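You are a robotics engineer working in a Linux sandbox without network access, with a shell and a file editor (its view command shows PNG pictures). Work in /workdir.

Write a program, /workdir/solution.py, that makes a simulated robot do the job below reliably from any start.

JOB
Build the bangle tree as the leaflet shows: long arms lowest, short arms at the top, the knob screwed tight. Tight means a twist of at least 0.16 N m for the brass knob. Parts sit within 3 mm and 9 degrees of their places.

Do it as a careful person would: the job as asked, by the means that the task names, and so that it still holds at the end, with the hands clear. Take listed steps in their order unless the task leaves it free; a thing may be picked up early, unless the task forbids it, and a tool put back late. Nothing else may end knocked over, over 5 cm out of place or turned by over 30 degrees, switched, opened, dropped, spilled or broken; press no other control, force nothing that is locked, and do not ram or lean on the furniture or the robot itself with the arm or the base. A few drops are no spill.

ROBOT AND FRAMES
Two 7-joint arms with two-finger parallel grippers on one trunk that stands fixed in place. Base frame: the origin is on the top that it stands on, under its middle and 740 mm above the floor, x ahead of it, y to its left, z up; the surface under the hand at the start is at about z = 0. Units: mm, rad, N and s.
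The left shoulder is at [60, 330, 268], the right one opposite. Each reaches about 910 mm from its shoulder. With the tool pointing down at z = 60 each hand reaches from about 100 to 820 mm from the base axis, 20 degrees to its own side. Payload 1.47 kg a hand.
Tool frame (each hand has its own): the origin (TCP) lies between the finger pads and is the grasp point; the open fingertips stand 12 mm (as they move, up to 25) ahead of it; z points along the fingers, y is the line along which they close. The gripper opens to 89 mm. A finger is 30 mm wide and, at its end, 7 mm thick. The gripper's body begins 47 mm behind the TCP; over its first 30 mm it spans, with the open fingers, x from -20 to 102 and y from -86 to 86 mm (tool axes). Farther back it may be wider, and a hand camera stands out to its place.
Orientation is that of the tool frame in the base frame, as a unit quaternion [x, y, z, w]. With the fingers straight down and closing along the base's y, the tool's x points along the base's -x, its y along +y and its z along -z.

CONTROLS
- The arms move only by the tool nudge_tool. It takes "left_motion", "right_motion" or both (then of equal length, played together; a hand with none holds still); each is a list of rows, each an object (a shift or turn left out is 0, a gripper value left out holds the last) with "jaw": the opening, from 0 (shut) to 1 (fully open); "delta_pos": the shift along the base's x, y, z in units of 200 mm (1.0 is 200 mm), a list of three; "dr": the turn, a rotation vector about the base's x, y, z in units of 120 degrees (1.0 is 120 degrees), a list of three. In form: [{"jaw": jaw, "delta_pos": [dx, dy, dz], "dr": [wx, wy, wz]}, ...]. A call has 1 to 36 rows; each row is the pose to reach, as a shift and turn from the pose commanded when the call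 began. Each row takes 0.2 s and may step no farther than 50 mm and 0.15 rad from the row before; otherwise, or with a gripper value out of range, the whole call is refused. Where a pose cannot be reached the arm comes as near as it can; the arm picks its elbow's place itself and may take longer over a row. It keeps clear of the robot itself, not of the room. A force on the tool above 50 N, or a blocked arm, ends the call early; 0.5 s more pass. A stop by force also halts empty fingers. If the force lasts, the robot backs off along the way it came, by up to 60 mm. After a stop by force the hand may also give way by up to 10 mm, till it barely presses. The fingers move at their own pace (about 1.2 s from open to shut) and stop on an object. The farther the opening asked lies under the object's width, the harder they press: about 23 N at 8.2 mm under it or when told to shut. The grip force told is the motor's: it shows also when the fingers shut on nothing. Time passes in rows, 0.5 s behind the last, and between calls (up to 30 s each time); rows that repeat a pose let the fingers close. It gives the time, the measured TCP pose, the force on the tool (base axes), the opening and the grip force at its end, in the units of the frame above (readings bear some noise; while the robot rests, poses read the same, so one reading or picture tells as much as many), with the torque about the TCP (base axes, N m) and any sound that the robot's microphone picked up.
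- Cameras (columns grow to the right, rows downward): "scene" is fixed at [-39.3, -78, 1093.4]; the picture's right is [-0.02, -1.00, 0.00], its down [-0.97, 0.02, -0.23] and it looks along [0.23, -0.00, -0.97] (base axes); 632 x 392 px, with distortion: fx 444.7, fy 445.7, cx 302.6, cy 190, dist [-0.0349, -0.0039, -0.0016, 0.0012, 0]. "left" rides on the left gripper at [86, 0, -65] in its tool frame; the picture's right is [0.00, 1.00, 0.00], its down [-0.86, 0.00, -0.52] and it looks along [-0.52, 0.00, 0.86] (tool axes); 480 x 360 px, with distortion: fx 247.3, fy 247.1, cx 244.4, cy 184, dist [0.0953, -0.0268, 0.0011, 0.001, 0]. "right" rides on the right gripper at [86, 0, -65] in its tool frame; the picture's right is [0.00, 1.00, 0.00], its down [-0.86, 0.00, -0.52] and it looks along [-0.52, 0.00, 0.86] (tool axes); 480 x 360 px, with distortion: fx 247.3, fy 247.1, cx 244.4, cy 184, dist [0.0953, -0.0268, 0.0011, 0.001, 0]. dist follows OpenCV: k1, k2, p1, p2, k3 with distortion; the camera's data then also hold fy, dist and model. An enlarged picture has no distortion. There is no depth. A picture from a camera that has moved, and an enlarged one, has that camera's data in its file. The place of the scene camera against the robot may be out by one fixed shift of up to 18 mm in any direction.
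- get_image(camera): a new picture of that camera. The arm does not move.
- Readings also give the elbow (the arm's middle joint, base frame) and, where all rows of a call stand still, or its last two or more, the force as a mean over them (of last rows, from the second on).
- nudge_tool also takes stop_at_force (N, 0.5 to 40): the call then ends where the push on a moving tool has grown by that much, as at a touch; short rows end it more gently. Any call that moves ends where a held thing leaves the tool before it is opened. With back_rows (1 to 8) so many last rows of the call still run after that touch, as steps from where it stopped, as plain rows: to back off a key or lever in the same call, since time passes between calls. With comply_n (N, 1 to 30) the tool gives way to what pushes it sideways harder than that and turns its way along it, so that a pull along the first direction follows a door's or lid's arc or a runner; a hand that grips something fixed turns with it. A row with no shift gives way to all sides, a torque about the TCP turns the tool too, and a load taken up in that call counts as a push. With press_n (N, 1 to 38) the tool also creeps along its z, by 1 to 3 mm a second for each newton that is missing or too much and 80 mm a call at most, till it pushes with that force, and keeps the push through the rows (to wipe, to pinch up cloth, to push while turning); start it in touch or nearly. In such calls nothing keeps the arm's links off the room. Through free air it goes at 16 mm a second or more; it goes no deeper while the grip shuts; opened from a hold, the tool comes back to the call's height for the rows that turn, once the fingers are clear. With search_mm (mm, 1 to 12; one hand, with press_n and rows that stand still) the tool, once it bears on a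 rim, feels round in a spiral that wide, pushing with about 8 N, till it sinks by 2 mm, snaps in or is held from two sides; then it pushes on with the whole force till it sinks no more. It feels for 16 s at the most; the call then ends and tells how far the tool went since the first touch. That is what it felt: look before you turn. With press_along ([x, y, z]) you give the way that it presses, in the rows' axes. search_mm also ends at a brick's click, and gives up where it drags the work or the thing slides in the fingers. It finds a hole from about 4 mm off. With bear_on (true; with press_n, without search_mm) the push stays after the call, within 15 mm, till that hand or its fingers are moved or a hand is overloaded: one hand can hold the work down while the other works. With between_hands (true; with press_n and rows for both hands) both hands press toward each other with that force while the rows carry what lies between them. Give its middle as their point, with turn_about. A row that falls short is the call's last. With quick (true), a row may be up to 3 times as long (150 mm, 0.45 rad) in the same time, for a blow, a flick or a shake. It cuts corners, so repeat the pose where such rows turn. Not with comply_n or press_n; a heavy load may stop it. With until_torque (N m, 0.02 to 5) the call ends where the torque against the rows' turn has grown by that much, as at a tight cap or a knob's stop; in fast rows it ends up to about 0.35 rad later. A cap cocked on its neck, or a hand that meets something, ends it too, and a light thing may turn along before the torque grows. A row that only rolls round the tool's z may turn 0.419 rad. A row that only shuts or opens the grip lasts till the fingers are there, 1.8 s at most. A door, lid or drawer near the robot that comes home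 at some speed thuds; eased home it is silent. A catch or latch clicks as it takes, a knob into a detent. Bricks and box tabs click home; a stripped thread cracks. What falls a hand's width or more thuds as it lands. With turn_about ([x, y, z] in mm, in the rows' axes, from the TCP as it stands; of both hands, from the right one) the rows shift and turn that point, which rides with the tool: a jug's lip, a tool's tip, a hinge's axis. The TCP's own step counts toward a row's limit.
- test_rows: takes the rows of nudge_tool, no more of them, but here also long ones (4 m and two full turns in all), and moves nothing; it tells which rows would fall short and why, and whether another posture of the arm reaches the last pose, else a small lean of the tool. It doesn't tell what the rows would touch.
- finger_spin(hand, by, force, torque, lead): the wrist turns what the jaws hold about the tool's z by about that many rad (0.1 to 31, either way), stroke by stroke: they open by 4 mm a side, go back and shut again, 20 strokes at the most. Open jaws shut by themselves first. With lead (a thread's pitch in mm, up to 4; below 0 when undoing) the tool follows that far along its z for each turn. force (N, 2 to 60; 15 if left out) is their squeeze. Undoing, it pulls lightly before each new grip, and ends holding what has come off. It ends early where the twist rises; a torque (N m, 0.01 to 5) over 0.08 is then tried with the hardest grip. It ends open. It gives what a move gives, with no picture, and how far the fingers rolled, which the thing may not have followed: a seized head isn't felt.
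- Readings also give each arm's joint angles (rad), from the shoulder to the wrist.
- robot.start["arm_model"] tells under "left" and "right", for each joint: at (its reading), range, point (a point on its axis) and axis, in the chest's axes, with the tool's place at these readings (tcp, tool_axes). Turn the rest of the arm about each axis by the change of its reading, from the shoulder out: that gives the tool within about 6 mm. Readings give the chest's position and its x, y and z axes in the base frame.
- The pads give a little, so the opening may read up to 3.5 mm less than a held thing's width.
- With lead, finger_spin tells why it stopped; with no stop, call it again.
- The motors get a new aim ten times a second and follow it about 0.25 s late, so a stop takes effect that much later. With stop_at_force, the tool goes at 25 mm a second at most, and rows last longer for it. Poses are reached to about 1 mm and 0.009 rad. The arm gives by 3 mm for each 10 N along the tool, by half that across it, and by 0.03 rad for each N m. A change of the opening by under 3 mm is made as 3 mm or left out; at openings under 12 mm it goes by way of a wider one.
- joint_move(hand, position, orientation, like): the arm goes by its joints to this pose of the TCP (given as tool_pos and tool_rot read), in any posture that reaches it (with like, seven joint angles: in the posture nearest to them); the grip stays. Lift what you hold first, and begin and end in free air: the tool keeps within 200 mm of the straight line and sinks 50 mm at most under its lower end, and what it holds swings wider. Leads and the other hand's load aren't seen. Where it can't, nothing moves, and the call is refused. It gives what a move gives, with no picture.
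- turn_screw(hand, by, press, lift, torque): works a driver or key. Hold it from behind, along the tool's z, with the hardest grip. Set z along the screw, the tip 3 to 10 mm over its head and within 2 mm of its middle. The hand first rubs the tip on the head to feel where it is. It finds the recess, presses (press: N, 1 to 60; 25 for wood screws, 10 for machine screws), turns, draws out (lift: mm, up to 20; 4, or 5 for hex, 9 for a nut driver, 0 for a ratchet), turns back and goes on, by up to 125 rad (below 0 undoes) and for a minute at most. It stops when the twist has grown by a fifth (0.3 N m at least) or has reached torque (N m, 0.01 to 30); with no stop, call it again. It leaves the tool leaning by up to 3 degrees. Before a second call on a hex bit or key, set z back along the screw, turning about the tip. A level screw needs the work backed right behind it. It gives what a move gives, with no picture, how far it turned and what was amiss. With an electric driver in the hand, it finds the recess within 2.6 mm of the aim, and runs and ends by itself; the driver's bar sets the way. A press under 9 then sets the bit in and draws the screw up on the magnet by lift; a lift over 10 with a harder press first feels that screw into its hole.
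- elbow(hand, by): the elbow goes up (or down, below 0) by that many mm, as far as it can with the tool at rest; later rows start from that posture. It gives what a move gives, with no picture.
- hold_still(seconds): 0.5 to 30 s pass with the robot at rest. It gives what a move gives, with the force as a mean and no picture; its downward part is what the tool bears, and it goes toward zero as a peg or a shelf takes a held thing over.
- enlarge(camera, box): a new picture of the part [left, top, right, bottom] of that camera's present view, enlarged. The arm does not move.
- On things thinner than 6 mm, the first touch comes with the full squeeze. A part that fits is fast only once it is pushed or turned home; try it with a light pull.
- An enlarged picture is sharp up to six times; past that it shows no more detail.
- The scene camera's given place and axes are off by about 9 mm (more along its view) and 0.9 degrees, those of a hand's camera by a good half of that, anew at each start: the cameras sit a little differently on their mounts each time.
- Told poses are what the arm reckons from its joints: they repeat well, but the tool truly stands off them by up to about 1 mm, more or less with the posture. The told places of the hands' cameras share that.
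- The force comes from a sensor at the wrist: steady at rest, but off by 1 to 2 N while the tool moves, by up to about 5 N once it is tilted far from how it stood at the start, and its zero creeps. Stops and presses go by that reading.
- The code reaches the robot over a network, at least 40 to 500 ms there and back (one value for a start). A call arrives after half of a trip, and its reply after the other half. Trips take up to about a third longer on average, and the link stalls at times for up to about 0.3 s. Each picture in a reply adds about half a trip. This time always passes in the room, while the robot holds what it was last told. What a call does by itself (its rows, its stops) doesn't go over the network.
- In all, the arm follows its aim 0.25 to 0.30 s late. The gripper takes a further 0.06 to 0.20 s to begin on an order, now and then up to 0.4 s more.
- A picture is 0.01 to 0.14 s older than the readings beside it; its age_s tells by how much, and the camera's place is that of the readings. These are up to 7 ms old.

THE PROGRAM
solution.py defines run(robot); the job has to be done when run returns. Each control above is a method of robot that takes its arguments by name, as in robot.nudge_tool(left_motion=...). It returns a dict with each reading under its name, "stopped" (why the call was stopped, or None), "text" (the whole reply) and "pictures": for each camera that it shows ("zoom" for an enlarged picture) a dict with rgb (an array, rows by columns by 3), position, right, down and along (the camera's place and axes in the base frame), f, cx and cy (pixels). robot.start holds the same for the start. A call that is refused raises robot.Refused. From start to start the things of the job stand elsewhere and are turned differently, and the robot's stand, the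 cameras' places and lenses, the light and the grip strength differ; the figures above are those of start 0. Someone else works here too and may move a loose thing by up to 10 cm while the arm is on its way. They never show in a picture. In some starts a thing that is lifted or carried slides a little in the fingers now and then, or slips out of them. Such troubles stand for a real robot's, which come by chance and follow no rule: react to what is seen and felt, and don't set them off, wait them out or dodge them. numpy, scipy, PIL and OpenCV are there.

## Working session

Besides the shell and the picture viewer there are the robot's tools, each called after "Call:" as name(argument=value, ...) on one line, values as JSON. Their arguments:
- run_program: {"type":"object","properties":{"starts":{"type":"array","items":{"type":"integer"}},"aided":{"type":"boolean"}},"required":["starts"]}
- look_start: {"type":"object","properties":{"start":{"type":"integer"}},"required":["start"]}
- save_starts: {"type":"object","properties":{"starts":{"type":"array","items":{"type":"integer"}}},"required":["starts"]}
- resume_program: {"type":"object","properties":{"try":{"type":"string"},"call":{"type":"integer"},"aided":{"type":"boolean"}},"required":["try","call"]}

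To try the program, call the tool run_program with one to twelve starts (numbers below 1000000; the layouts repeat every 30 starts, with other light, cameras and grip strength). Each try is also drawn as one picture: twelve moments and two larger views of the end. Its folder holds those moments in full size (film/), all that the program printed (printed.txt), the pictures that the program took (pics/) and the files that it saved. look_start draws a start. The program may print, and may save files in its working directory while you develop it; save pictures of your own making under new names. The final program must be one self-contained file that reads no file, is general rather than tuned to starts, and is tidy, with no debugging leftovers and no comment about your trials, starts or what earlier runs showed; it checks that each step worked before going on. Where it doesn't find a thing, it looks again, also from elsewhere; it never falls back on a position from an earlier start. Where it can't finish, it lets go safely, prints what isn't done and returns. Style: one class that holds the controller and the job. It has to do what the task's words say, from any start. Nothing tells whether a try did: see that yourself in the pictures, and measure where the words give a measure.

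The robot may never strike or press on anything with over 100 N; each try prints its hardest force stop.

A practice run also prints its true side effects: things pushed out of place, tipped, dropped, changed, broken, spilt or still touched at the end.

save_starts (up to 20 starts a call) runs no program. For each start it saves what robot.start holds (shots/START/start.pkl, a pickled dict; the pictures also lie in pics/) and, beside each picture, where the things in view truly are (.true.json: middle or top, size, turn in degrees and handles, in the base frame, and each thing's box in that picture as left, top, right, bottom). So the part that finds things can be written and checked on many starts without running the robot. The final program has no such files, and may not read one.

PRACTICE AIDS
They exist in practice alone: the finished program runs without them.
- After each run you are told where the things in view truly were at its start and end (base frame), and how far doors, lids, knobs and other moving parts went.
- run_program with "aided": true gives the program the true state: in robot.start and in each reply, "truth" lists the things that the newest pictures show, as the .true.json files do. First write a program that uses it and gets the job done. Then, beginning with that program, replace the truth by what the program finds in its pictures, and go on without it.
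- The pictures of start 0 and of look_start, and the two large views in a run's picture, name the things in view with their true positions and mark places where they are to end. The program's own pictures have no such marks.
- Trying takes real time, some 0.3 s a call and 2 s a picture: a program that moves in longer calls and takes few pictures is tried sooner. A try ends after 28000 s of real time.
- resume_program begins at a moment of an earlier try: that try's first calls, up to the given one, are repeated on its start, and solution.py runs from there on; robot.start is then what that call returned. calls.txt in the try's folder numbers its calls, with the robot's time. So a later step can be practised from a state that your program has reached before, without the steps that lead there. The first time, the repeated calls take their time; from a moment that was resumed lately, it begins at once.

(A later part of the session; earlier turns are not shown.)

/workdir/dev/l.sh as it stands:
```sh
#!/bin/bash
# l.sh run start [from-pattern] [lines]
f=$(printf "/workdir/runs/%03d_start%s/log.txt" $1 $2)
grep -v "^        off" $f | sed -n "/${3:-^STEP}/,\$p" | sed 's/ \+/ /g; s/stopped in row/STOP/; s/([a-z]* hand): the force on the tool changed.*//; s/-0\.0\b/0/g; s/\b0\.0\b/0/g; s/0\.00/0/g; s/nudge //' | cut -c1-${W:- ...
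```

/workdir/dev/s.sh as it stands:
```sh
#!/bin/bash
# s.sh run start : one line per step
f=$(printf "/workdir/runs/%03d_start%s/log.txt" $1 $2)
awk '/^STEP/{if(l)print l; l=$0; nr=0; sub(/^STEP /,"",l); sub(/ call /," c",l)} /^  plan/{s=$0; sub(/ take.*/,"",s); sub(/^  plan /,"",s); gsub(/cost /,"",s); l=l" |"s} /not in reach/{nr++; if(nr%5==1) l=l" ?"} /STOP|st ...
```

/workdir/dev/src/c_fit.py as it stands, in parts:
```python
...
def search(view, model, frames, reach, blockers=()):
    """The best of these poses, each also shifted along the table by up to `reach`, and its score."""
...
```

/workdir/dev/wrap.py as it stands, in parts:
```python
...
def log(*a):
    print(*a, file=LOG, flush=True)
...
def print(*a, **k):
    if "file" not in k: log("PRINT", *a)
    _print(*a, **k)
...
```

```bash
cd /workdir; for s in 8 9 4; do echo "== $s"; W=200 dev/s.sh 24 $s; done
```

```text
== 8
0 - t 0.0 c0
0 - t 124.6 c54 |spool right DETOUR 2.5 s |foot right DETOUR 0.9 s
0 dish t 181.9 c84 |dish right tree 1.9 s
1 pale hub t 227.7 c110 |pale hub right tree 1.6 s
2 long arm t 274.4 c136 |long arm right tree 1.8 s
3 long arm t 319.9 c168 |long arm right tree 1.8 s
4 long arm t 362.8 c200 |long arm right tree 3.9 s s s
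5 long arm t 428.8 c249 ? |long arm right DETOUR 7.4 s
5 long arm t 453.0 c263 |long arm right tree 3.9
6 spool t 498.5 c295 |spool right tree 7.1
6 spool t 508.7 c300 |spool right tree 7.1 s
7 dark hub t 552.4 c326 |dark hub right tree 2.0 s
8 medium arm t 593.2 c352 |medium arm right tree 1.4 !!the medium arm doesn't go into its place s
8 medium arm t 704.4 c426 |medium arm right tree 1.2
9 medium arm t 753.7 c458 |medium arm right tree 1.4
10 medium arm t 798.5 c490 |medium arm right tree 3.7 s s !!the medium arm doesn't go into its place s
10 medium arm t 915.7 c568 |medium arm right tree 3.2
11 medium arm t 963.3 c600 |medium arm right DETOUR 7.2 s
11 medium arm t 988.7 c612 ? ? ? |medium arm right DETOUR 5.5
11 medium arm t 998.4 c631 |medium arm right DETOUR 5.5 s
11 medium arm t 1018.2 c643 |medium arm right tree 1.6 !!the medium arm has shifted in the fingers s
11 medium arm t 1090.6 c690 |medium arm right tree 1.6 !!the medium arm has shifted in the fingers s
11 medium arm t 1161.7 c737 |medium arm right tree 1.6 !!the medium arm has shifted in the fingers s
11 medium arm t 1233.0 c784 |medium arm right tree 1.7 !!the medium arm has shifted in the fingers s
11 medium arm t 1303.7 c831 |medium arm right tree 1.8 !!the medium arm has shifted in the fingers s
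11 medium arm t 1375.0 c878 |medium arm right tree 1.6 s !!the medium arm has shifted in the fingers s
11 medium arm t 1447.4 c925 |medium arm right tree 1.6 !!the medium arm has shifted in the fingers s
11 medium arm t 1519.1 c972 |medium arm right tree 1.6 !!the medium arm has shifted in the fingers s
11 medium arm t 1590.2 c1019 |medium arm right tree 1.6 !!the medium arm has shifted in the fingers s !!Not done; not on the tree: medium arm, spool, pale hub, short arm, short arm, short arm, short a
== 9
0 - t 0.0 c0
0 - t 124.8 c54 |dish right DETOUR 3.1 s |spool right DETOUR 3.3 s |foot right DETOUR 1.6 s !!the foot isn't where it was
0 - t 219.4 c112 |foot right DETOUR 0.5 s
0 dish t 246.1 c130 |dish right tree 1.3 s
1 pale hub t 291.1 c156 |pale hub right tree 1.3 s
2 long arm t 334.0 c182 |long arm right tree 1.6
3 long arm t 377.7 c214 |long arm right tree 1.6
4 long arm t 421.6 c246 |long arm right tree 3.3 s
5 long arm t 467.2 c278 ? |long arm right tree 7.1 s s !!the right hand was stopped: stopped in row 9 (right hand): the held thing left the tool; the commanded pose is now the measured one
5 long arm t 512.4 c309 |long arm right tree 7.8 s
6 spool t 563.1 c341 |spool right tree 7.1 s
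7 dark hub t 610.6 c367 |dark hub right tree 2.0 s
8 medium arm t 651.1 c393 |medium arm right tree 1.2
9 medium arm t 696.3 c425 |medium arm right tree 3.6 s !!the medium arm has shifted in the fingers s
9 medium arm t 767.4 c472 |medium arm right tree 1.6 s !!the medium arm has shifted in the fingers s
9 medium arm t 836.4 c519 |medium arm right tree 1.6 !!the medium arm has shifted in the fingers s
9 medium arm t 904.0 c566 |medium arm right tree 1.6 s !!the medium arm has shifted in the fingers s
9 medium arm t 972.5 c613 |medium arm right tree 1.6 s !!the medium arm has shifted in the fingers s
9 medium arm t 1040.8 c660 |medium arm right tree 1.6 s !!the medium arm has shifted in the fingers s
9 medium arm t 1108.8 c707 |medium arm right tree 1.6 s !!the medium arm has shifted in the fingers s
9 medium arm t 1177.4 c754 |medium arm right tree 1.6 s !!the medium arm has shifted in the fingers s
9 medium arm t 1245.8 c801 |medium arm right tree 1.6 s !!the medium arm has shifted in the fingers s
9 medium arm t 1313.8 c848 |medium arm right tree 1.6 s !!the medium arm has shifted in the fingers s
9 medium arm t 1382.2 c895 |medium arm right tree 1.6 s !!the medium arm has shifted in the fingers s
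9 medium arm t 1450.1 c942 |medium arm right tree 1.6 s !!the medium arm has shifted in the fingers s !!Not done; not on the tree: medium arm, medium arm, medium arm, spool, pale hub, short arm, short
== 4
0 - t 0.0 c0
0 - t 141.2 c54
0 dish t 141.2 c54 |dish right tree 1.4 !!the dish isn't where it was
0 dish t 178.6 c75 |dish right tree 1.4 s
1 pale hub t 232.8 c101 |pale hub right tree 1.4 s
2 long arm t 282.6 c127 |long arm right tree 2.2
3 long arm t 334.8 c159 |long arm right tree 2.8 !!there is no way past the camera's pole s
3 long arm t 389.4 c190 |long arm right tree 2.8 !!there is no way past the camera's pole s
3 long arm t 445.5 c221 |long arm right tree 2.8 !!there is no way past the camera's pole
3 long arm t 500.5 c252 |long arm right tree 2.8 !!there is no way past the camera's pole
3 long arm t 555.9 c283 |long arm right tree 2.8 !!there is no way past the camera's pole s
3 long arm t 611.1 c314 |long arm right tree 2.8 !!there is no way past the camera's pole s
3 long arm t 666.4 c345 |long arm right tree 2.8 !!there is no way past the camera's pole s
3 long arm t 722.1 c376 |long arm right tree 2.7
4 long arm t 776.7 c408 |long arm left tree 3.1
5 long arm t 835.0 c442 ? |long arm left DETOUR 5.4 s
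5 long arm t 869.8 c460 ? |long arm left tree 5.2 !!there is no way past the camera's pole s !!the long arm met something on the table s
5 long arm t 954.8 c501 |long arm left tree 2.8 !!there is no way past the camera's pole
5 long arm t 1011.2 c532 |long arm left tree 2.8 !!there is no way past the camera's pole s
5 long arm t 1067.9 c563 |long arm left tree 2.8 !!there is no way past the camera's pole s
5 long arm t 1124.2 c594 |long arm left tree 2.8 !!there is no way past the camera's pole s
5 long arm t 1180.7 c625 |long arm left tree 2.8 !!there is no way past the camera's pole s
5 long arm t 1237.2 c656 |long arm left tree 2.8 !!there is no way past the camera's pole s
5 long arm t 1294.5 c687 |long arm left tree 2.8 !!there is no way past the camera's pole s
5 long arm t 1352.2 c718 |long arm left tree 2.8 !!there is no way past the camera's pole s
5 long arm t 1408.6 c749 |long arm left tree 2.8 !!there is no way past the camera's pole s !!Not done; not on the tree: long arm, spool, dark hub, medium arm, medium arm, medium arm, medium arm, spoo
```

```bash
cd /workdir; W=170 dev/l.sh 24 8 "STEP 8 medium arm t 593" 62
```

```text
STEP 8 medium arm t 593.2 call 352
 plan medium arm right tree cost 1.4 take [411.3 -114.3 27.2|-5.0 0 180.0] give [270.2 -596.3 141.2|-131.1 0 -180.0]
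 t595.7 r 1 [318.5 -601.5 240.9|-80.2 7.8 -180.0] F [ 0.3 -1. 0.2] o 22.0 j3 0.8 j7 0.3 e 555 
 t600.1 r 18 [411.1 -115.5 81.8|-5.0 -0.3 179.6] F [ 0.2 -1.1 0.1] o 22.0 j3 1.7 j7 0.2 e 535 
 fit [70] ['medium arm'] share 0.97 n 242 (0.05 0.23 0.23|0.08 -0.03 0.26) [403.9 -113.1 0.2|-4.7 0 0.1]
 t602.9 r 3 [410.0 -114.3 62.2|-4.5 0.3 -179.6] F [ 0.3 -0.9 0.3] o 22.0 j3 1.9 j7 0.2 e 530 
 t605.0 r 7 [410.4 -114.0 27.0|-4.9 -0.2 179.9] F [ 0.1 -0.9 0.1] o 22.0 j3 2.0 j7 0.1 e 515 
 t606.5 r 1 [409.6 -113.4 26.9|-4.9 -0.1 179.9] F [ 0. -1. 0.3] o 7.9 j3 2.0 j7 0.1 e 515 
 t611.7 r 22 [271.2 -596.0 237.2|-131.2 -0.1 179.9] F [ 0.1 -1. -0.1] o 7.9 j3 0.8 j7 0.9 e 515 
 fit [71] [] share 0.91 n 289 (0.46 0.25 0.33|-0.25 0.25 -0.20) [309.7 -551.3 0.3|3.5 0.3 -0.3]
 t614.8 r 4 [270.9 -596.7 180.0|-131.4 -0.3 -180.0] F [ 0.2 -1.1 0. ] o 7.9 j3 0.9 j7 0.9 e 522 
 t616.2 r 4 [312.6 -632.2 181.0|-130.9 0.2 -180.0] F [ 0.1 -1.1 0.2] o 7.9 j3 1.1 j7 1.0 e 543 
 fit [72] ['medium arm'] share 0.79 n 66 (0.03 -0.71 0.47|-0 -0.53 0.04) [316.0 -626.9 154.7|-130.7 -0.3 0]
 t619.3 r 5 [229.0 -559.5 180.7|-131.2 0 179.9] F [ 0.3 -1.2 -0.1] o 7.9 j3 0.8 j7 0.9 e 496 
 fit [73] ['medium arm'] share 0.58 n 49 (0.01 -0.03 0.03|-0 0.04 0.01) [232.7 -555.3 154.5|-131.2 -0.5 -0.1]
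 fit [72, 73] ['dark hub'] share 0.85 n 530 (1.16 -0.12 0.75|-0.02 0.03 -0.13) [310.1 -550.8 110.7|48.8 0 0]
 t622.9 r 7 [271.9 -595.8 163.5|-131.4 0.2 -179.8] F [ 0.2 -1.1 -0.3] o 7.9 j3 0.9 j7 0.9 e 526 
 t623.8 r 1 [272.2 -595.6 160.3|-131.3 0.2 -179.8] F [ 0.2 -1. -0.1] o 7.9 j3 0.9 j7 0.9 e 527 
 t627.3 r 14 [271.0 -595.7 144.1|-131.3 0.2 -179.8] F [ 0.2 -0.9 0. ] o 7.9 j3 1.0 j7 0.9 e 531 
 t629.0 r 5 [271.2 -595.7 140.3|-131.3 0.2 -179.8] F [ 0.2 -1.4 1.6] o 7.9 j3 1.0 j7 0.9 e 532 
 fit [74] ['medium arm'] share 0.82 n 65 (0.03 0.04 1.39|-0.03 1.66 0.04) [274.4 -591.3 115.3|-131.2 1.5 0.2]
 t631.9 r 4 [271.6 -596.1 180.7|-131.3 0.5 179.8] F [ 0.2 -1. -0.1] o 7.9 j3 0.9 j7 0.9 e 523 
 t633.4 r 4 [313.2 -632.4 178.8|-131.3 -1.3 -179.8] F [ 0.3 -0.8 -0.2] o 7.9 j3 1.1 j7 1.1 e 541 
 fit [75] ['medium arm'] share 0.74 n 59 (0.03 0 -1.42|-0.01 -1.68 0.03) [315.4 -627.9 152.9|-131.1 -1.7 0.2]
 t636.5 r 5 [230.1 -559.6 177.9|-131.3 -0.9 -180.0] F [ 0.1 -1.2 -0.2] o 7.9 j3 0.8 j7 0.9 e 493 
 fit [76] ['medium arm'] share 0.60 n 49 (0.02 -0.06 -0.02|-0.01 -0.09 -0) [233.1 -555.5 152.1|-131.1 -1.6 -0.1]
 fit [75, 76] ['dark hub'] share 0.85 n 516 (0.85 0.19 0.59|-0.04 -0.01 0.11) [309.7 -550.8 110.6|49.0 0 0]
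 t640.1 r 7 [271.9 -596.0 164.1|-130.7 0.3 -180.0] F [ 0. -1. -0.1] o 7.9 j3 0.9 j7 0.9 e 529 
 t641.2 r 1 [271.4 -595.4 160.5|-131.3 0.3 -180.0] F [ 0.2 -1.2 0.1] o 7.9 j3 0.9 j7 0.9 e 527 
 t644.7 r 14 [271.6 -595.6 143.4|-131.3 0.3 -180.0] F [ 0.2 -1. -0.1] o 7.9 j3 1.0 j7 0.9 e 532 
 t646.4 r 5 [271.4 -595.6 140.5|-131.4 0.4 -179.9] F [ 0.7 -1.8 2.5] o 7.9 j3 1.0 j7 0.9 e 533 
 fit [77] ['medium arm'] share 0.82 n 65 (0.03 0.04 1.28|-0.02 1.55 0.01) [274.6 -590.7 115.2|-131.2 1.4 0.1]
 t649.3 r 4 [271.4 -595.3 180.5|-131.2 0.3 -179.9] F [-0.1 -1.2 0.1] o 7.9 j3 0.9 j7 0.9 e 523 
 t650.8 r 4 [313.2 -632.7 178.6|-131.2 -0.7 -179.9] F [ 0.3 -0.9 -0.2] o 7.9 j3 1.1 j7 1.1 e 544 
 fit [78] ['medium arm'] share 0.75 n 67 (0.02 -0.06 -1.29|-0.01 -1.44 0) [316.3 -627.8 152.5|-131.1 -1.1 0]
 t653.9 r 5 [230.0 -558.9 178.6|-131.2 -0.9 179.9] F [ 0.1 -1. -0.1] o 7.9 j3 0.8 j7 0.9 e 495 
 fit [79] ['medium arm'] share 0.66 n 57 (0.02 -0.01 0.05|-0.01 -0.02 -0.01) [233.0 -555.1 152.3|-131.1 -1.4 -0.2]
 fit [78, 79] ['dark hub'] share 0.84 n 509 (1.27 0.35 0.44|-0.01 -0.02 -0.07) [309.9 -550.4 110.4|48.8 0 0]
 t657.5 r 7 [270.2 -596.8 163.3|-131.2 0.3 180.0] F [ 0.2 -1. -0.4] o 7.9 j3 0.9 j7 0.9 e 529 
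 t658.4 r 1 [270.9 -596.1 160.4|-131.2 0.3 180.0] F [ 0.3 -1.1 -0.2] o 7.9 j3 0.9 j7 0.9 e 529 
 t661.9 r 14 [270.9 -596.5 143.7|-131.2 0.3 180.0] F [ 0.2 -1.1 -0.1] o 7.9 j3 1.0 j7 0.9 e 532 
 t663.6 r 5 [271.1 -596.6 139.9|-131.1 0.4 -180.0] F [ 0. -0.6 2.3] o 7.9 j3 1.0 j7 0.9 e 533 
 fit [80] ['medium arm'] share 0.81 n 66 (0.02 0.05 1.17|-0.03 1.45 0.01) [274.4 -591.8 115.0|-131.1 1.5 -0.1]
 t666.5 r 4 [270.7 -596.2 179.7|-131.3 0.2 179.9] F [ 0.3 -1. -0.2] o 7.9 j3 0.9 j7 0.9 e 526 
PRINT Setback: the medium arm doesn't go into its place
 t668.2 r 5 [270.5 -596.2 269.8|-131.3 0.3 180.0] F [ 0.3 -1.2 -0.2] o 7.9 j3 0.8 j7 0.9 e 518 
 t673.5 r 21 [410.1 -113.6 235.7|-4.8 -0.5 -179.7] F [ 0.3 -1. 0. ] o 7.9 j3 1.2 j7 0.1 e 506 
 t681.4 r 36 [410.3 -113.5 59.8|-4.9 -1.0 -180.0] F [ 0.2 -1.1 -0.3] o 7.9 j3 1.7 j7 0 e 491 
 t682.7 r 3 [409.2 -112.8 45.3|-4.9 -1.0 -180.0] F [ 0.2 -1. 0. ] o 7.9 j3 1.8 j7 0 e 487 
 t685.8 r 12 [409.5 -113.5 27.1|-4.9 -1.0 -180.0] F [ 0.2 -0.7 0.5] o 7.9 j3 1.9 j7 -0.1 e 481 STOP 12 
 t687.0 r 1 [409.5 -113.5 27.1|-4.9 -1.0 -180.0] F [ 0.2 -0.9 0.1] o 17.3 j3 1.9 j7 -0.1 e 481 
 t688.3 r 3 [408.8 -113.1 56.9|-4.9 -1.1 -179.9] F [ 0.2 -1.1 -0.2] o 17.3 j3 1.8 j7 0 e 492 
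 t689.8 r 1 [408.8 -113.1 56.7|-4.9 -1.1 -179.9] F [ 0.1 -1.2 -0.1] o 14.0 j3 1.8 j7 0 e 492 
 t694.3 r 18 [315.1 -511.3 240.2|-99.8 -31.4 -179.8] F [ 0.3 -1.2 0. ] o 14.0 j3 1.0 j7 0.8 e 384 
 fit [81] ['foot'] share 0.84 n 137 (0.01 -0.75 -0.59|-0.19 0 -1.59) [309.3 -552.3 -0.6|2.1 0 -0.2]
 t697.4 r 3 [315.5 -512.2 259.8|-100.0 -30.9 179.9] F [ 0.2 -1.1 0. ] o 14.0 j3 0.9 j7 0.7 e 391 
 fit [82, 83] [] share 0.87 n 691 (0.42 -0.50 -0.10|-0.12 -0.07 -0.56) [308.9 -551.8 -0.1|3.5 -0.1 -0.1]
 t703.2 r 6 [277.4 -556.5 239.5|-100.0 -30.9 179.9] F [ 0.1 -1.2 0.1] o 14.0 j3 0.9 j7 0.6 e 404 
STEP 8 medium arm t 704.4 call 426
 plan medium arm right tree cost 1.2 take [494.2 -14.6 27.2|70.9 0 180.0] give [353.6 -591.0 141.2|-41.3 0 180.0]
 t707.8 r 1 [277.6 -556.3 239.6|-100.0 -30.9 179.9] F [ 0.2 -1.1 0.2] o 22.0 j3 0.9 j7 0.6 e 404 
 t714.4 r 29 [495.7 -13.8 81.9|70.8 -0.1 -179.9] F [ 0.1 -1.2 -0.1] o 22.0 j3 2.3 j7 -1.0 e 493 
```

```bash
cd /workdir; grep -B3 "left the tool" runs/0*/log.txt | grep -v PRINT | sed 's/ \+/ /g; s/runs\///; s/\/log.txt//; s/F \[.*\] o/o/; s/j3.*e [0-9]* //' | cut -c1-150 | head -60
```

```text
014_start0- t114.2 r nudge 8 [432.9 -247.9 42.8|75.1 39.9 -179.7] o 43.5 
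014_start0- off [ 0.06 0.01 -0.15] 0.27 deg
014_start0- t115.8 r nudge 1 [432.8 -247.9 42.9|75.1 39.9 -179.7] o 32.0 
014_start0: t118.0 r nudge 11 [394.0 -158.7 142.5|73.9 40.1 -180.0] o 0.0 stopped in row 5 (right hand): the held thing left the tool; the commanded p
--
014_start0- ~~~~~~~~~~~^^^^^^^^^^^^^^^^^^^^^^^^^^^^^^^^^^^^^^^^^^^^^^^^^^^^^^^^^^^^
014_start0- File "solution.py", line 774, in follow
014_start0- raise RuntimeError(f"the {self.hand} hand was stopped: {self.reply['stopped']}")
014_start0:RuntimeError: the right hand was stopped: stopped in row 5 (right hand): the held thing left the tool; the commanded pose is now the measur
--
024_start13- t326.4 r nudge 3 [208.9 -191.7 63.0|7.5 40.0 180.0] o 72.2 
024_start13- t328.7 r nudge 7 [209.1 -192.5 27.9|7.7 40.2 -179.8] o 71.8 
024_start13- t331.0 r nudge 1 [209.2 -192.5 28.1|7.7 40.2 -179.8] o 57.7 
024_start13: t334.2 r nudge 18 [351.8 -351.0 163.7|-26.5 39.9 -179.9] o 24.8 stopped in row 11 (right hand): the held thing left the tool
--
024_start13- t832.9 r nudge 3 [108.3 -626.8 63.2|-143.6 40.3 -179.6] o 72.2 
024_start13- t835.4 r nudge 8 [108.3 -627.0 28.2|-144.0 40.2 179.7] o 72.2 
024_start13- t837.6 r nudge 1 [108.3 -626.8 27.9|-143.8 39.8 179.9] o 58.1 
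024_start13: t841.1 r nudge 25 [220.1 -608.2 129.5|-90.0 39.8 179.9] o 13.7 stopped in row 13 (right hand): the held thing left the tool
--
024_start3- fit [90] ['medium arm'] share 0.00 n 0 (0.00 0.00 0.00|-0.00 0.00 0.00) [195.4 -578.9 114.1|118.6 0.4 -0.2]
024_start3- t784.4 r nudge 6 [192.2 -573.3 268.6|-61.2 -0.1 179.9] o 7.9 
024_start3: t788.6 r nudge 21 [389.1 -99.3 241.4|-85.1 -0.4 -179.9] o 0.0 heard: thud|stopped in row 17 (right hand): the held thing left the tool
--
024_start3- not in reach r 2 [291.1 -187.9 29.6|46.3 24.5 -180.0] right hand would fall short: row 4, 5 (row 4: the arm would meet the robot's body; s
024_start3- not in reach r 2 [351.1 -227.9 29.6|46.3 24.5 -180.0] right hand would fall short: row 4, 5 (row 4: the arm would meet the robot's body; s
024_start3- t1149.5 r nudge 25 [295.3 -200.2 240.3|1.5 24.3 -179.6] o 7.9 
024_start3: t1155.7 r nudge 36 [295.2 -199.8 102.0|1.2 24.3 179.9] o 0.0 stopped in row 29 (right hand): the held thing left the tool
--
024_start9- t481.6 r nudge 3 [342.7 -264.9 66.3|92.9 -30.2 -179.8] o 22.0 
024_start9- t483.6 r nudge 7 [343.3 -264.8 31.4|93.1 -29.8 179.7] o 22.0 
024_start9- t485.1 r nudge 1 [343.1 -264.8 31.3|93.1 -29.8 179.7] o 7.9 
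024_start9: t489.1 r nudge 29 [347.6 -293.7 80.0|63.9 -29.8 179.8] o 0.0 stopped in row 9 (right hand): the held thing left the tool
```

```bash
cd /workdir; W=230 dev/l.sh 24 2 "STEP" 3000 | grep -n -m1 -B14 -A12 "fell short"; W=200 dev/s.sh 24 16 | cut -c1-200 | tail -22 | head -12
```

```text
185- fit [41] ['foot'] share 0.70 n 319 (0.13 0.39 0.39|-0.02 0.08 -0.14) [280.1 -94.8 0.4|-0.2 0.1 0]
186- fit [41] ['pale hub'] share 0.78 n 212 (-2.07 0.64 -1.90|0.56 1.25 0.57) [279.5 -96.9 54.1|91.9 1.2 0.6]
187- fit [41] ['long arm'] share 0.94 n 214 (-0.17 -0.63 -0.58|-0.92 -0.03 0.32) [341.8 -93.1 57.1|1.6 4.0 -0.9]
188-STEP 4 long arm t 383.6 call 210
189- t386.3 r 7 [288.1 -46.1 399.0|80.3 7.8 180.0] F [-0.8 0.3 -0.2] o 16.8 j3 -0.1 j7 -0.4 e 565 
190- t390.2 r joint 0 [31.7 -658.8 400.4|-94.9 0.1 -179.9] F [-0.5 0. -0.3] o 16.8 j3 0 j7 0 e 554 
191- plan long arm left tree cost 4.3 take [460.9 225.9 31.7|-28.1 -30.0 180.0] give [214.6 -96.9 91.7|1.9 -30.0 180.0]
192- t391.4 l 1 [31.1 659.1 399.5|95.1 0.2 -179.9] F [ 0.7 -0.2 0.5] o 22.4 j3 0 j7 0 e 554 
193- t396.8 l 24 [460.3 224.2 87.3|-27.7 -29.9 -179.8] F [ 0.8 -0.2 0.8] o 22.4 j3 0.5 j7 -1.6 e 562 
194- fit [42] ['long arm'] share 0.97 n 199 (-0.25 -0.06 -0.16|-0.01 0.01 0.19) [462.5 223.1 -0.2|152.1 0 0]
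195- t399.3 l 3 [460.3 224.6 66.7|-27.7 -29.9 -179.8] F [ 0.7 -0.2 0.7] o 22.4 j3 0.5 j7 -2.0 e 556 
196- t401.5 l 8 [460.8 223.9 32.0|-28.1 -29.9 -180.0] F [ 0.9 -0.2 0.7] o 22.4 j3 0.3 j7 -2.5 e 544 
197- t402.7 l 1 [460.9 223.9 32.0|-28.1 -29.9 -180.0] F [ 0.9 -0.1 0.6] o 8.0 j3 0.3 j7 -2.5 e 544 
198- t406.7 l 19 [255.1 -75.5 237.3|-1.2 -30.0 179.8] F [ 0.5 -0.1 0.4] o 8.0 j3 0.4 j7 -1.3 e 530 left hand out of reach, approached as far as the arm can: row 16 (row 16: the arm would meet the other arm; short by 8.0 mm and 0.017 r
199:PRINT Setback: the left hand fell short
200- t407.5 l 3 [255.3 -75.2 237.2|-1.3 -30.0 179.8] F [ 0.4 -0.1 0.3] o 8.0 j3 0.4 j7 -1.3 e 530 left hand out of reach, approached as far as the arm can: row 1 (row 1: the arm would meet the other arm; short by 8.0 mm and 0 rad)
201-PRINT Setback: the left hand fell short
202- t408.3 l 3 [255.3 -75.2 237.1|-1.3 -30.0 179.8] F [ 0.4 -0.1 0.4] o 8.0 j3 0.4 j7 -1.3 e 530 left hand out of reach, approached as far as the arm can: row 1 (row 1: the arm would meet the other arm; short by 8.0 mm and 0 rad)
203-PRINT Setback: the left hand fell short
204- t409.1 l 3 [255.3 -75.2 237.1|-1.3 -30.0 179.8] F [0.4 0. 0.4] o 8.0 j3 0.4 j7 -1.3 e 530 left hand out of reach, approached as far as the arm can: row 1 (row 1: the arm would meet the other arm; short by 8.0 mm and 0 rad)
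205-PRINT Setback: the left hand fell short
206- t409.9 l 3 [255.3 -75.2 237.1|-1.3 -30.0 179.8] F [0.4 0. 0.3] o 8.0 j3 0.4 j7 -1.3 e 530 left hand out of reach, approached as far as the arm can: row 1 (row 1: the arm would meet the other arm; short by 8.0 mm and 0 rad)
207-PRINT Setback: the left hand fell short
208- t410.7 l 3 [255.3 -75.2 237.1|-1.3 -30.0 179.8] F [0.4 0. 0.4] o 8.0 j3 0.4 j7 -1.3 e 530 left hand out of reach, approached as far as the arm can: row 1 (row 1: the arm would meet the other arm; short by 8.0 mm and 0 rad)
209-PRINT Setback: the left hand fell short
210- t411.5 l 3 [255.3 -75.2 237.1|-1.3 -30.0 179.8] F [0.4 0. 0.4] o 8.0 j3 0.4 j7 -1.3 e 530 left hand out of reach, approached as far as the arm can: row 1 (row 1: the arm would meet the other arm; short by 8.0 mm and 0 rad)
211-PRINT Setback: the left hand fell short
0 - t 0.0 c0
0 - t 123.6 c54
0 dish t 123.6 c54 |dish right tree 2.1 s
1 pale hub t 174.2 c80 |pale hub right tree 1.3 s
2 long arm t 218.3 c106 |long arm right tree 2.6
3 long arm t 262.5 c138 |long arm right tree 2.9 s
4 long arm t 305.9 c170 ? |long arm right tree 4.2
5 long arm t 361.4 c207 ? |long arm right DETOUR 6.1 s
5 long arm t 386.4 c221 ? |long arm right tree 6.5 s
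6 spool t 441.0 c261 |spool right tree 7.1 s
7 dark hub t 489.2 c287 |dark hub right tree 2.8 s
8 medium arm t 530.4 c313 |medium arm right tree 1.5
```

```bash
cd /workdir; grep -m1 -A1 "would meet the other arm" runs/024_start2/log.txt | cut -c1-500; echo; grep -m1 -B3 -A3 "fell short" runs/024_start3/log.txt | sed 's/ \+/ /g' | cut -c1-420; echo;  W=170 dev/s.sh 24 16 | tail -n +13 | head -7; grep -m4 "not in reach r 2" runs/024_start16/log.txt | cut -c1-330; grep -h "not in reach" runs/02[34]_*/log.txt | sed 's/.*(row [0-9]*: //; s/;.*//' | sort | uniq -c | sort -rn | head
```

```text
    t406.7 l nudge 19 [255.1 -75.5 237.3|-1.2 -30.0 179.8] F [ 0.5 -0.1  0.4] o 8.0 j3 0.4 j7 -1.3 e 530 left hand out of reach, approached as far as the arm can: row 16 (row 16: the arm would meet the other arm; short by 8.0 mm and 0.017 rad)
PRINT Setback: the left hand fell short

 fit [162] ['medium arm'] share 0.09 n 25 (-0.52 0.58 0.02|0.00 -0.00 -0.20) [136.0 -189.0 0.0|-2.7 -0.0 0.0]
PRINT Setback: the medium arm isn't where it was
 t1281.3 l nudge 7 [152.9 -194.0 202.5|1.7 15.0 -179.7] F [-0.3 -0.8 0. ] o 22.1 j3 1.2 j7 1.6 e 505 left hand out of reach, approached as far as the arm can: row 5 (row 5: the arm would meet the other arm; short by 31.0 mm and 0.0 rad)
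PRINT Setback: the left hand fell short
 t1282.2 l nudge 4 [152.9 -194.0 202.2|1.7 15.1 -179.7] F [-0.1 -0.9 0.1] o 22.1 j3 1.2 j7 1.6 e 504 left hand out of reach, approached as far as the arm can: row 1 (row 1: the arm would meet the other arm; short by 11.0 mm and 0.0 rad)
PRINT Setback: the left hand fell short
 t1283.0 l nudge 4 [152.9 -194.0 202.2|1.7 15.1 -179.7] F [-0.2 -0.9 0. ] o 22.1 j3 1.2 j7 1.6 e 505 left hand out of reach, approached as far as the arm can: row 1 (row 1: the arm would meet the other arm; short by 11.0 mm and 0.0 rad)

9 medium arm t 573.2 c345 |medium arm right tree 1.8 s
10 medium arm t 618.0 c377 ? |medium arm left tree 3.3
11 medium arm t 671.5 c413 |medium arm left tree 2.1 !!the medium arm has shifted in the fingers s
11 medium arm t 757.4 c462 |medium arm left tree 3.6 !!the medium arm has shifted in the fingers s
11 medium arm t 850.1 c513 |medium arm left tree 3.6 s !!the medium arm has shifted in the fingers s
11 medium arm t 943.5 c564 |medium arm left tree 3.6 !!the medium arm has shifted in the fingers s
11 medium arm t 1037.5 c615 |medium arm left tree 3.5 !!the medium arm has shifted in the fingers s
    not in reach r 2 [440.0 86.5 31.4|85.7 24.0 180.0] right hand would fall short: row 9, 10 (row 9: the arm would meet the robot's body; short by 53.0 mm and 1.885 rad; another posture of the arm reaches the last pose)
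     53 the arm would meet the robot's body
     39 the arm would meet the other arm
     36 joint 7 at its end (1 is at the shoulder)
     17 joint 2, 7 at its end (1 is at the shoulder)
      3 joint 3, 7 at its end (1 is at the shoulder)
      2 joint 4, 7 at its end (1 is at the shoulder)
```

```bash
cd /workdir; cat > dev/seatstat.py <<'EOF'
import re,glob,sys
import numpy as np
rows=[]
for f in sorted(glob.glob('runs/02[0-9]_*/log.txt')+glob.glob('runs/03*/log.txt')):
    L=[l for l in open(f) if not l.startswith('        off')]
    P=[]
    for l in L:
        m=re.match(r'\s+t([\d.]+) (\w) nudge (\d+) \[(\S+) (\S+) (\S+)\|(\S+) (\S+) (\S+)\] F \[(.*?)\] o (\S+)(.*)',l)
        P.append(None if not m else dict(t=float(m[1]),n=int(m[3]),z=float(m[6]),lean=float(m[8]),F=np.array(m[10].split(),float),o=float(m[11]),stop='stopped' in m[12]))
    for i,p in enumerate(P):
        if p and 12<=p['n']<=15 and 6<p['o']<10 and P[i-1] and P[i-1]['n']<=2 and P[i-1]['z']>75:
            j=i+1; seq=[]
            while P[j] and 6<P[j]['o']<10 and j<i+8: seq.append(P[j]); j+=1
            m=re.search(r"share (\S+) n (\d+) \((.*?)\) \[\S+ \S+ (\S+)\|\S+ (\S+)",L[j])
            rest=P[i-1]['F']
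            rows.append((f[5:16],p['t'],p['lean'],p['z']-P[i-1]['z'],(p['F']-rest)[2],p['stop'],[(round(q['z']-P[i-1]['z'],1),round((q['F']-rest)[2],1)) for q in seq],m.groups() if m else None))
a=np.array([r[4] for r in rows]); print(len(rows),'Fz at +3 stop: pct',np.percentile(a,[0,5,50,90,95,100]).round(1))
b=np.array([r[6][-1][1] for r in rows if len(r[6])==1]); print('Fz end',np.percentile(b,[0,5,25,50,90,100]).round(1))
for r in rows:
    if r[4]>0.7 or r[5] or len(r[6])!=1 or r[6][-1][1]<0.8: print(r[0],r[1],'lean %.0f dz %.1f F %.1f'%r[2:5],'STOP'*r[5],[(float(a),float(b)) for a,b in r[6]],r[7] and (r[7][0],r[7][1],r[7][3],r[7][4]))
EOF
python3 dev/seatstat.py | cut -c1-210 | head -50
```

```text
194 Fz at +3 stop: pct [-4.9 -0.3  0.2  1.   1.1  1.6]
Fz end [-0.4 -0.1  0.5  1.1  2.6  3.5]
021_start0/ 671.1 lean 1 dz -11.7 F -0.6 STOP [] ('0.95', '77', '124.7', '-0.1')
023_start0/ 295.2 lean 12 dz -17.0 F -0.1  [(-20.2, 0.4)] ('0.79', '90', '59.4', '-0.4')
023_start0/ 430.2 lean 12 dz -17.1 F -0.4  [(-21.0, 0.6)] ('0.86', '92', '59.2', '-0.9')
023_start0/ 474.0 lean -29 dz -16.0 F 0.0  [(-17.8, -0.1)] ('0.88', '88', '61.8', '0.3')
023_start0/ 728.1 lean -30 dz -2.2 F 0.7 STOP [(-1.2, 0.1), (-2.2, 0.4), (-1.2, -0.2), (-2.2, 0.8), (-1.2, -0.3)] ('0.91', '110', '79.6', '0.6')
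023_start0/ 730.6 lean -30 dz -1.0 F 0.3 STOP [(0.0, -0.3), (-1.0, 0.7), (0.0, -0.4)] ('0.91', '110', '79.6', '0.6')
023_start0/ 732.9 lean -30 dz -1.0 F 1.0 STOP [(0.0, -0.1)] ('0.91', '110', '79.6', '0.6')
023_start0/ 801.2 lean -29 dz -0.7 F 0.2 STOP [(0.0, -1.2), (-0.8, -0.5), (0.0, -1.3), (-1.0, -0.3), (0.2, -0.9)] ('0.93', '111', '79.8', '-0.1')
023_start0/ 803.5 lean -29 dz -0.8 F 0.7 STOP [(0.0, -0.1), (-1.0, 0.9), (0.2, 0.3)] ('0.93', '111', '79.8', '-0.1')
023_start0/ 805.8 lean -29 dz -1.0 F 1.0 STOP [(0.2, 0.4)] ('0.93', '111', '79.8', '-0.1')
023_start0/ 821.0 lean -29 dz -0.7 F 0.8 STOP [(0.2, -0.1), (-0.9, 0.3), (0.0, -0.2), (-1.1, 0.1), (0.0, 0.0)] ('0.91', '107', '80.5', '0.4')
023_start0/ 823.4 lean -29 dz -1.1 F 0.4 STOP [(-0.2, -0.1), (-1.3, 0.2), (-0.2, 0.1)] ('0.91', '107', '80.5', '0.4')
023_start0/ 825.7 lean -29 dz -1.1 F 0.3 STOP [(0.0, 0.2)] ('0.91', '107', '80.5', '0.4')
023_start0/ 840.9 lean -29 dz -0.2 F 0.3 STOP [(0.4, -0.9), (0.0, 0.1), (0.8, -1.1), (-0.3, 0.2), (0.6, -0.4)] ('0.92', '108', '80.7', '0.2')
023_start0/ 843.4 lean -29 dz -0.4 F 1.0 STOP [(0.4, -0.2), (-0.7, 1.1), (0.2, 0.5)] ('0.92', '108', '80.7', '0.2')
023_start0/ 845.8 lean -29 dz -1.1 F 1.3 STOP [(-0.2, 0.7)] ('0.92', '108', '80.7', '0.2')
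023_start0/ 912.0 lean -29 dz -0.7 F 0.5 STOP [(0.2, 0.1), (-0.8, 0.9), (0.0, -0.2), (-0.9, 0.7), (0.0, 0.0)] ('0.84', '112', '80.0', '-0.3')
023_start0/ 914.5 lean -29 dz -1.0 F 0.8 STOP [(-0.2, -0.3), (-1.1, 0.6), (-0.2, -0.1)] ('0.84', '112', '80.0', '-0.3')
023_start0/ 917.0 lean -29 dz -0.9 F 0.9 STOP [(0.0, 0.2)] ('0.84', '112', '80.0', '-0.3')
023_start0/ 1001.0 lean 24 dz -0.3 F 1.2 STOP [(0.5, -0.3), (-0.2, 0.5), (0.4, -0.2), (-0.3, 0.8), (0.3, 0.0)] ('0.87', '54', '79.8', '-0.6')
023_start0/ 1003.4 lean 24 dz -0.7 F 0.8 STOP [(-0.1, 0.1), (-0.8, 1.1), (-0.2, 0.3)] ('0.87', '54', '79.8', '-0.6')
023_start0/ 1005.7 lean 24 dz -0.7 F 1.0 STOP [(-0.1, 0.2)] ('0.87', '54', '79.8', '-0.6')
023_start0/ 1020.8 lean 23 dz -0.2 F 0.6 STOP [(0.7, -0.7), (-0.1, 0.2), (0.8, -0.8), (-0.3, 0.5), (0.4, -0.8)] ('0.87', '54', '79.8', '-1.1')
023_start0/ 1023.1 lean 23 dz -0.8 F 0.9 STOP [(0.1, -0.1), (-1.0, 1.2), (-0.3, -0.1)] ('0.87', '54', '79.8', '-1.1')
023_start0/ 1025.6 lean 23 dz -1.1 F 1.3 STOP [(-0.4, 0.0)] ('0.87', '54', '79.8', '-1.1')
023_start0/ 1040.8 lean 23 dz -0.6 F 1.4 STOP [(0.3, 0.0), (-0.6, 1.3), (0.3, -0.1), (-0.6, 1.5), (0.3, 0.1)] ('0.90', '56', '80.0', '-1.1')
023_start0/ 1043.1 lean 23 dz -0.9 F 1.3 STOP [(0.0, -0.1), (-0.9, 1.5), (0.0, 0.1)] ('0.90', '56', '80.0', '-1.1')
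023_start0/ 1045.5 lean 23 dz -0.9 F 1.6 STOP [(0.0, 0.2)] ('0.90', '56', '80.0', '-1.1')
023_start0/ 1171.0 lean 12 dz -1.6 F 0.8 STOP [(-0.6, 0.2), (-1.4, 1.0), (-0.6, 0.2), (-1.5, 1.6), (-0.8, 0.5)] ('0.96', '115', '79.8', '0.0')
023_start0/ 1173.4 lean 12 dz -0.8 F 0.8 STOP [(0.0, 0.0), (-0.9, 1.4), (-0.2, 0.3)] ('0.96', '115', '79.8', '0.0')
023_start0/ 1175.9 lean 12 dz -0.9 F 1.4 STOP [(-0.2, 0.3)] ('0.96', '115', '79.8', '0.0')
023_start0/ 1191.5 lean 12 dz -2.0 F 1.2 STOP [(-0.8, -0.1), (-1.9, 1.2), (-0.8, 0.3), (-1.8, 1.4), (-0.9, 0.1)] ('0.97', '117', '79.8', '0.6')
023_start0/ 1194.0 lean 12 dz -1.1 F 1.3 STOP [(0.0, 0.4), (-1.0, 1.5), (-0.1, 0.2)] ('0.97', '117', '79.8', '0.6')
023_start0/ 1196.3 lean 12 dz -1.0 F 1.1 STOP [(-0.1, -0.2)] ('0.97', '117', '79.8', '0.6')
023_start0/ 1211.8 lean 12 dz -1.7 F 1.1 STOP [(-0.7, 0.0), (-1.7, 0.8), (-0.6, 0.0), (-1.6, 1.0), (-0.7, -0.1)] ('0.86', '106', '79.8', '0.1')
023_start0/ 1214.3 lean 12 dz -1.0 F 0.8 STOP [(0.1, 0.0), (-0.9, 1.0), (0.0, -0.1)] ('0.86', '106', '79.8', '0.1')
023_start0/ 1216.8 lean 12 dz -1.0 F 1.0 STOP [(-0.1, -0.1)] ('0.86', '106', '79.8', '0.1')
023_start2/ 358.8 lean 13 dz -16.9 F -0.1  [(-20.0, 0.6)] ('0.63', '76', '60.1', '0.4')
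023_start2/ 760.5 lean 13 dz -2.2 F 0.9 STOP [(-1.2, -0.1), (-2.4, 0.8), (-1.5, -0.1), (-2.7, 1.0), (-1.3, 0.0)] ('0.65', '100', '79.0', '0.4')
023_start2/ 762.6 lean 13 dz -1.2 F 0.9 STOP [(-0.3, 0.0), (-1.5, 1.1), (-0.1, 0.1)] ('0.65', '100', '79.0', '0.4')
023_start2/ 764.8 lean 13 dz -1.2 F 1.1 STOP [(0.2, 0.1)] ('0.65', '100', '79.0', '0.4')
023_start2/ 962.0 lean 13 dz -1.4 F 0.9 STOP [(-0.7, 0.3), (-1.7, 0.6), (-0.8, 0.2), (-1.6, 0.8), (-0.8, 0.2)] ('0.59', '92', '79.2', '0.2')
023_start2/ 964.1 lean 13 dz -1.0 F 0.3 STOP [(-0.1, -0.1), (-0.9, 0.5), (-0.1, -0.1)] ('0.59', '92', '79.2', '0.2')
023_start2/ 966.1 lean 13 dz -0.8 F 0.6 STOP [(0.0, 0.0)] ('0.59', '92', '79.2', '0.2')
023_start9/ 495.6 lean 12 dz -16.5 F 0.1  [(-20.7, 0.5)] ('1.00', '69', '60.8', '-0.1')
024_start13 453.1 lean 11 dz -15.9 F 0.4 STOP [(-15.0, -0.2), (-16.0, 2.2), (-16.4, 0.3)] ('0.50', '63', '63.7', '-0.3')
024_start13 473.7 lean 12 dz -1.6 F 1.0 STOP [(-0.8, 0.2), (-11.2, -0.5), (-10.1, 0.0), (-16.0, 0.2), (-19.7, 2.2)] ('0.80', '65', '59.2', '-0.9')
024_start13 478.0 lean 12 dz -10.4 F -0.7 STOP [(-9.3, -0.2), (-15.2, 0.0), (-18.9, 2.0)] ('0.80', '65', '59.2', '-0.9')
```

```bash
cd /workdir; for f in runs/02[34]_*/log.txt; do awk -v f=$(echo $f | cut -c6-16) '/^  plan/{k=$2" "$3; s=$0; sub(/.*take \[[^|]*\|/,"",s); split(s,a," "); lean=int(a[2]+(a[2]>0?0.5:-0.5)); if($2=="dish"||$2=="spool"||$2=="knob"||$3=="hub") o=o" "substr($2,1,2)":"lean; else n++} /left the tool/&&!/PRINT/{o=o"(SLIP "k")"} END{print f, "arms",n,o}' $f; done; grep -h "^PRINT" runs/02[34]_*/log.txt | sed 's/PRINT Setback: //; s/\(long\|medium\|short\) arm/arm/; s/row [0-9]*//' | cut -c1-70 | sort | uniq -c | sort -rn | head -20
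```

```text
023_start0/ arms 27  di:40 pa:40 sp:32 sp:32 da:40 sp:24 pa:-20 kn:0
023_start16 arms   di:40
023_start2/ arms 21  sp:-20 kn:32 di:40 pa:40 sp:15
023_start9/ arms 9  di:40 pa:40
024_start13 arms 20  sp:0 sp:-20 kn:0 di:40 pa:40(SLIP pale hub) pa:40 sp:32 da:-20 da:40(SLIP dark hub) da:40
024_start16 arms 15  di:40 pa:40 sp:32 da:40
024_start2/ arms 4  sp:-20 kn:32 di:40 pa:40
024_start29 arms 18  pa:0 di:40 pa:40 sp:32 da:32 sp:0 pa:0 kn:0
024_start3/ arms 16  sp:0 da:15 di:40 pa:40 sp:32 da:32 da:32(SLIP medium arm)(SLIP medium arm)
024_start4/ arms 21  di:40 di:40 pa:40
024_start8/ arms 23  sp:0 di:40 pa:40 sp:32 sp:32 da:32
024_start9/ arms 20  di:0 sp:15 di:40 pa:40(SLIP long arm) sp:32 da:32
     43 the arm has shifted in the fingers
     24 the left hand fell short
     21 the tree isn't where it was
     17 there is no way past the camera's pole
     11 no way was found to bring a arm to its place
      8 the foot is nowhere to be seen
      7 the arm doesn't go into its place
      5 there is no place to put the arm down
      4 the right hand was stopped: stopped in  (right hand): the held thing l
      4 the arm isn't where it was
      3 PRINT Not done; not on the tree: arm, spool, pale hub, short arm, shor
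      2 the foot isn't where it was
      2 the fingers missed the arm
      2 the arm met something on the table
      2 PRINT The tree is built and its knob is tight.
      2 PRINT Not done; not on the tree: arm, spool, dark hub, medium arm, med
      2 PRINT Not done; not on the tree: arm, long arm, spool, dark hub, mediu
      1 the spool doesn't go into its place
      1 the dish isn't where it was
      1 the dish has shifted in the fingers
```

```bash
cd /workdir; grep -c "tree isn't where\|nowhere to be seen\|no way was found" runs/02[34]_*/log.txt | tr '\n' ' '; echo; W=190 dev/s.sh 24 13 | grep '!!' | head -12; W=190 dev/s.sh 24 3 | grep '!!' | sed -n '1,9p'; W=190 dev/s.sh 24 16 | grep '!!' | tail -2
```

```text
runs/023_start0/log.txt:5 runs/023_start16/log.txt:8 runs/023_start2/log.txt:16 runs/023_start9/log.txt:11 runs/024_start13/log.txt:0 runs/024_start16/log.txt:0 runs/024_start2/log.txt:0 runs/024_start29/log.txt:0 runs/024_start3/log.txt:0 runs/024_start4/log.txt:0 runs/024_start8/log.txt:0 runs/024_start9/log.txt:0 
1 pale hub t 314.5 c134 |pale hub right tree 1.5 s s !!the right hand was stopped: stopped in row 11 (right hand): the held thing left the tool; the commanded pose is now the measured one
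7 dark hub t 821.3 c420 |dark hub right tree 2.2 s s !!the right hand was stopped: stopped in row 13 (right hand): the held thing left the tool; the commanded pose is now the measured one
10 medium arm t 1034.2 c539 |medium arm right tree 2.3 !!the medium arm has shifted in the fingers
10 medium arm t 1127.5 c586 |medium arm right tree 2.1 s !!the medium arm has shifted in the fingers s
10 medium arm t 1220.0 c633 |medium arm right tree 2.1 !!the medium arm has shifted in the fingers s
10 medium arm t 1313.3 c680 |medium arm right tree 2.3 !!the medium arm has shifted in the fingers s
10 medium arm t 1407.5 c727 |medium arm right tree 2.3 s !!the medium arm has shifted in the fingers
10 medium arm t 1502.7 c774 |medium arm right tree 2.3 s !!the medium arm has shifted in the fingers s
10 medium arm t 1595.2 c821 |medium arm right tree 2.3 !!the medium arm has shifted in the fingers
10 medium arm t 1688.1 c868 |medium arm right tree 2.1 !!the medium arm has shifted in the fingers
10 medium arm t 1780.6 c915 |medium arm right tree 2.4 s !!the medium arm has shifted in the fingers s
10 medium arm t 1874.0 c962 |medium arm right tree 2.2 s !!the medium arm has shifted in the fingers s
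7 dark hub t 587.3 c346 ? |dark hub right tree 2.1 !!the dark hub has shifted in the fingers s
9 medium arm t 745.2 c442 |medium arm right tree 2.8 !!the medium arm has shifted in the fingers s s !!the right hand was stopped: stopped in row 17 (right hand): the held thing left the too
9 medium arm t 847.5 c510 |medium arm right tree 2.5 !!the medium arm isn't where it was ?
9 medium arm t 872.9 c532 |medium arm right tree 2.7 !!the medium arm isn't where it was ?
9 medium arm t 908.9 c558 |medium arm right tree 4.8 s s s s s s s s s !!the medium arm doesn't go into its place s
10 medium arm t 1065.8 c676 |medium arm right tree 5.8 s s s s s s s s s !!the medium arm doesn't go into its place ? s !!the medium arm met something on the table
11 medium arm t 1258.7 c827 ? ? |medium arm left DETOUR 7.3 !!the medium arm isn't where it was !!the left hand fell short !!the left hand fell short !!the left hand fell short !!the left ha
11 medium arm t 1131.0 c666 |medium arm left tree 3.5 !!the medium arm has shifted in the fingers s
11 medium arm t 1224.3 c717 |medium arm left tree 3.5 s s s !!the medium arm has shifted in the fingers !!there is no place to put the medium arm down !!there is no place to put the medium a
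```

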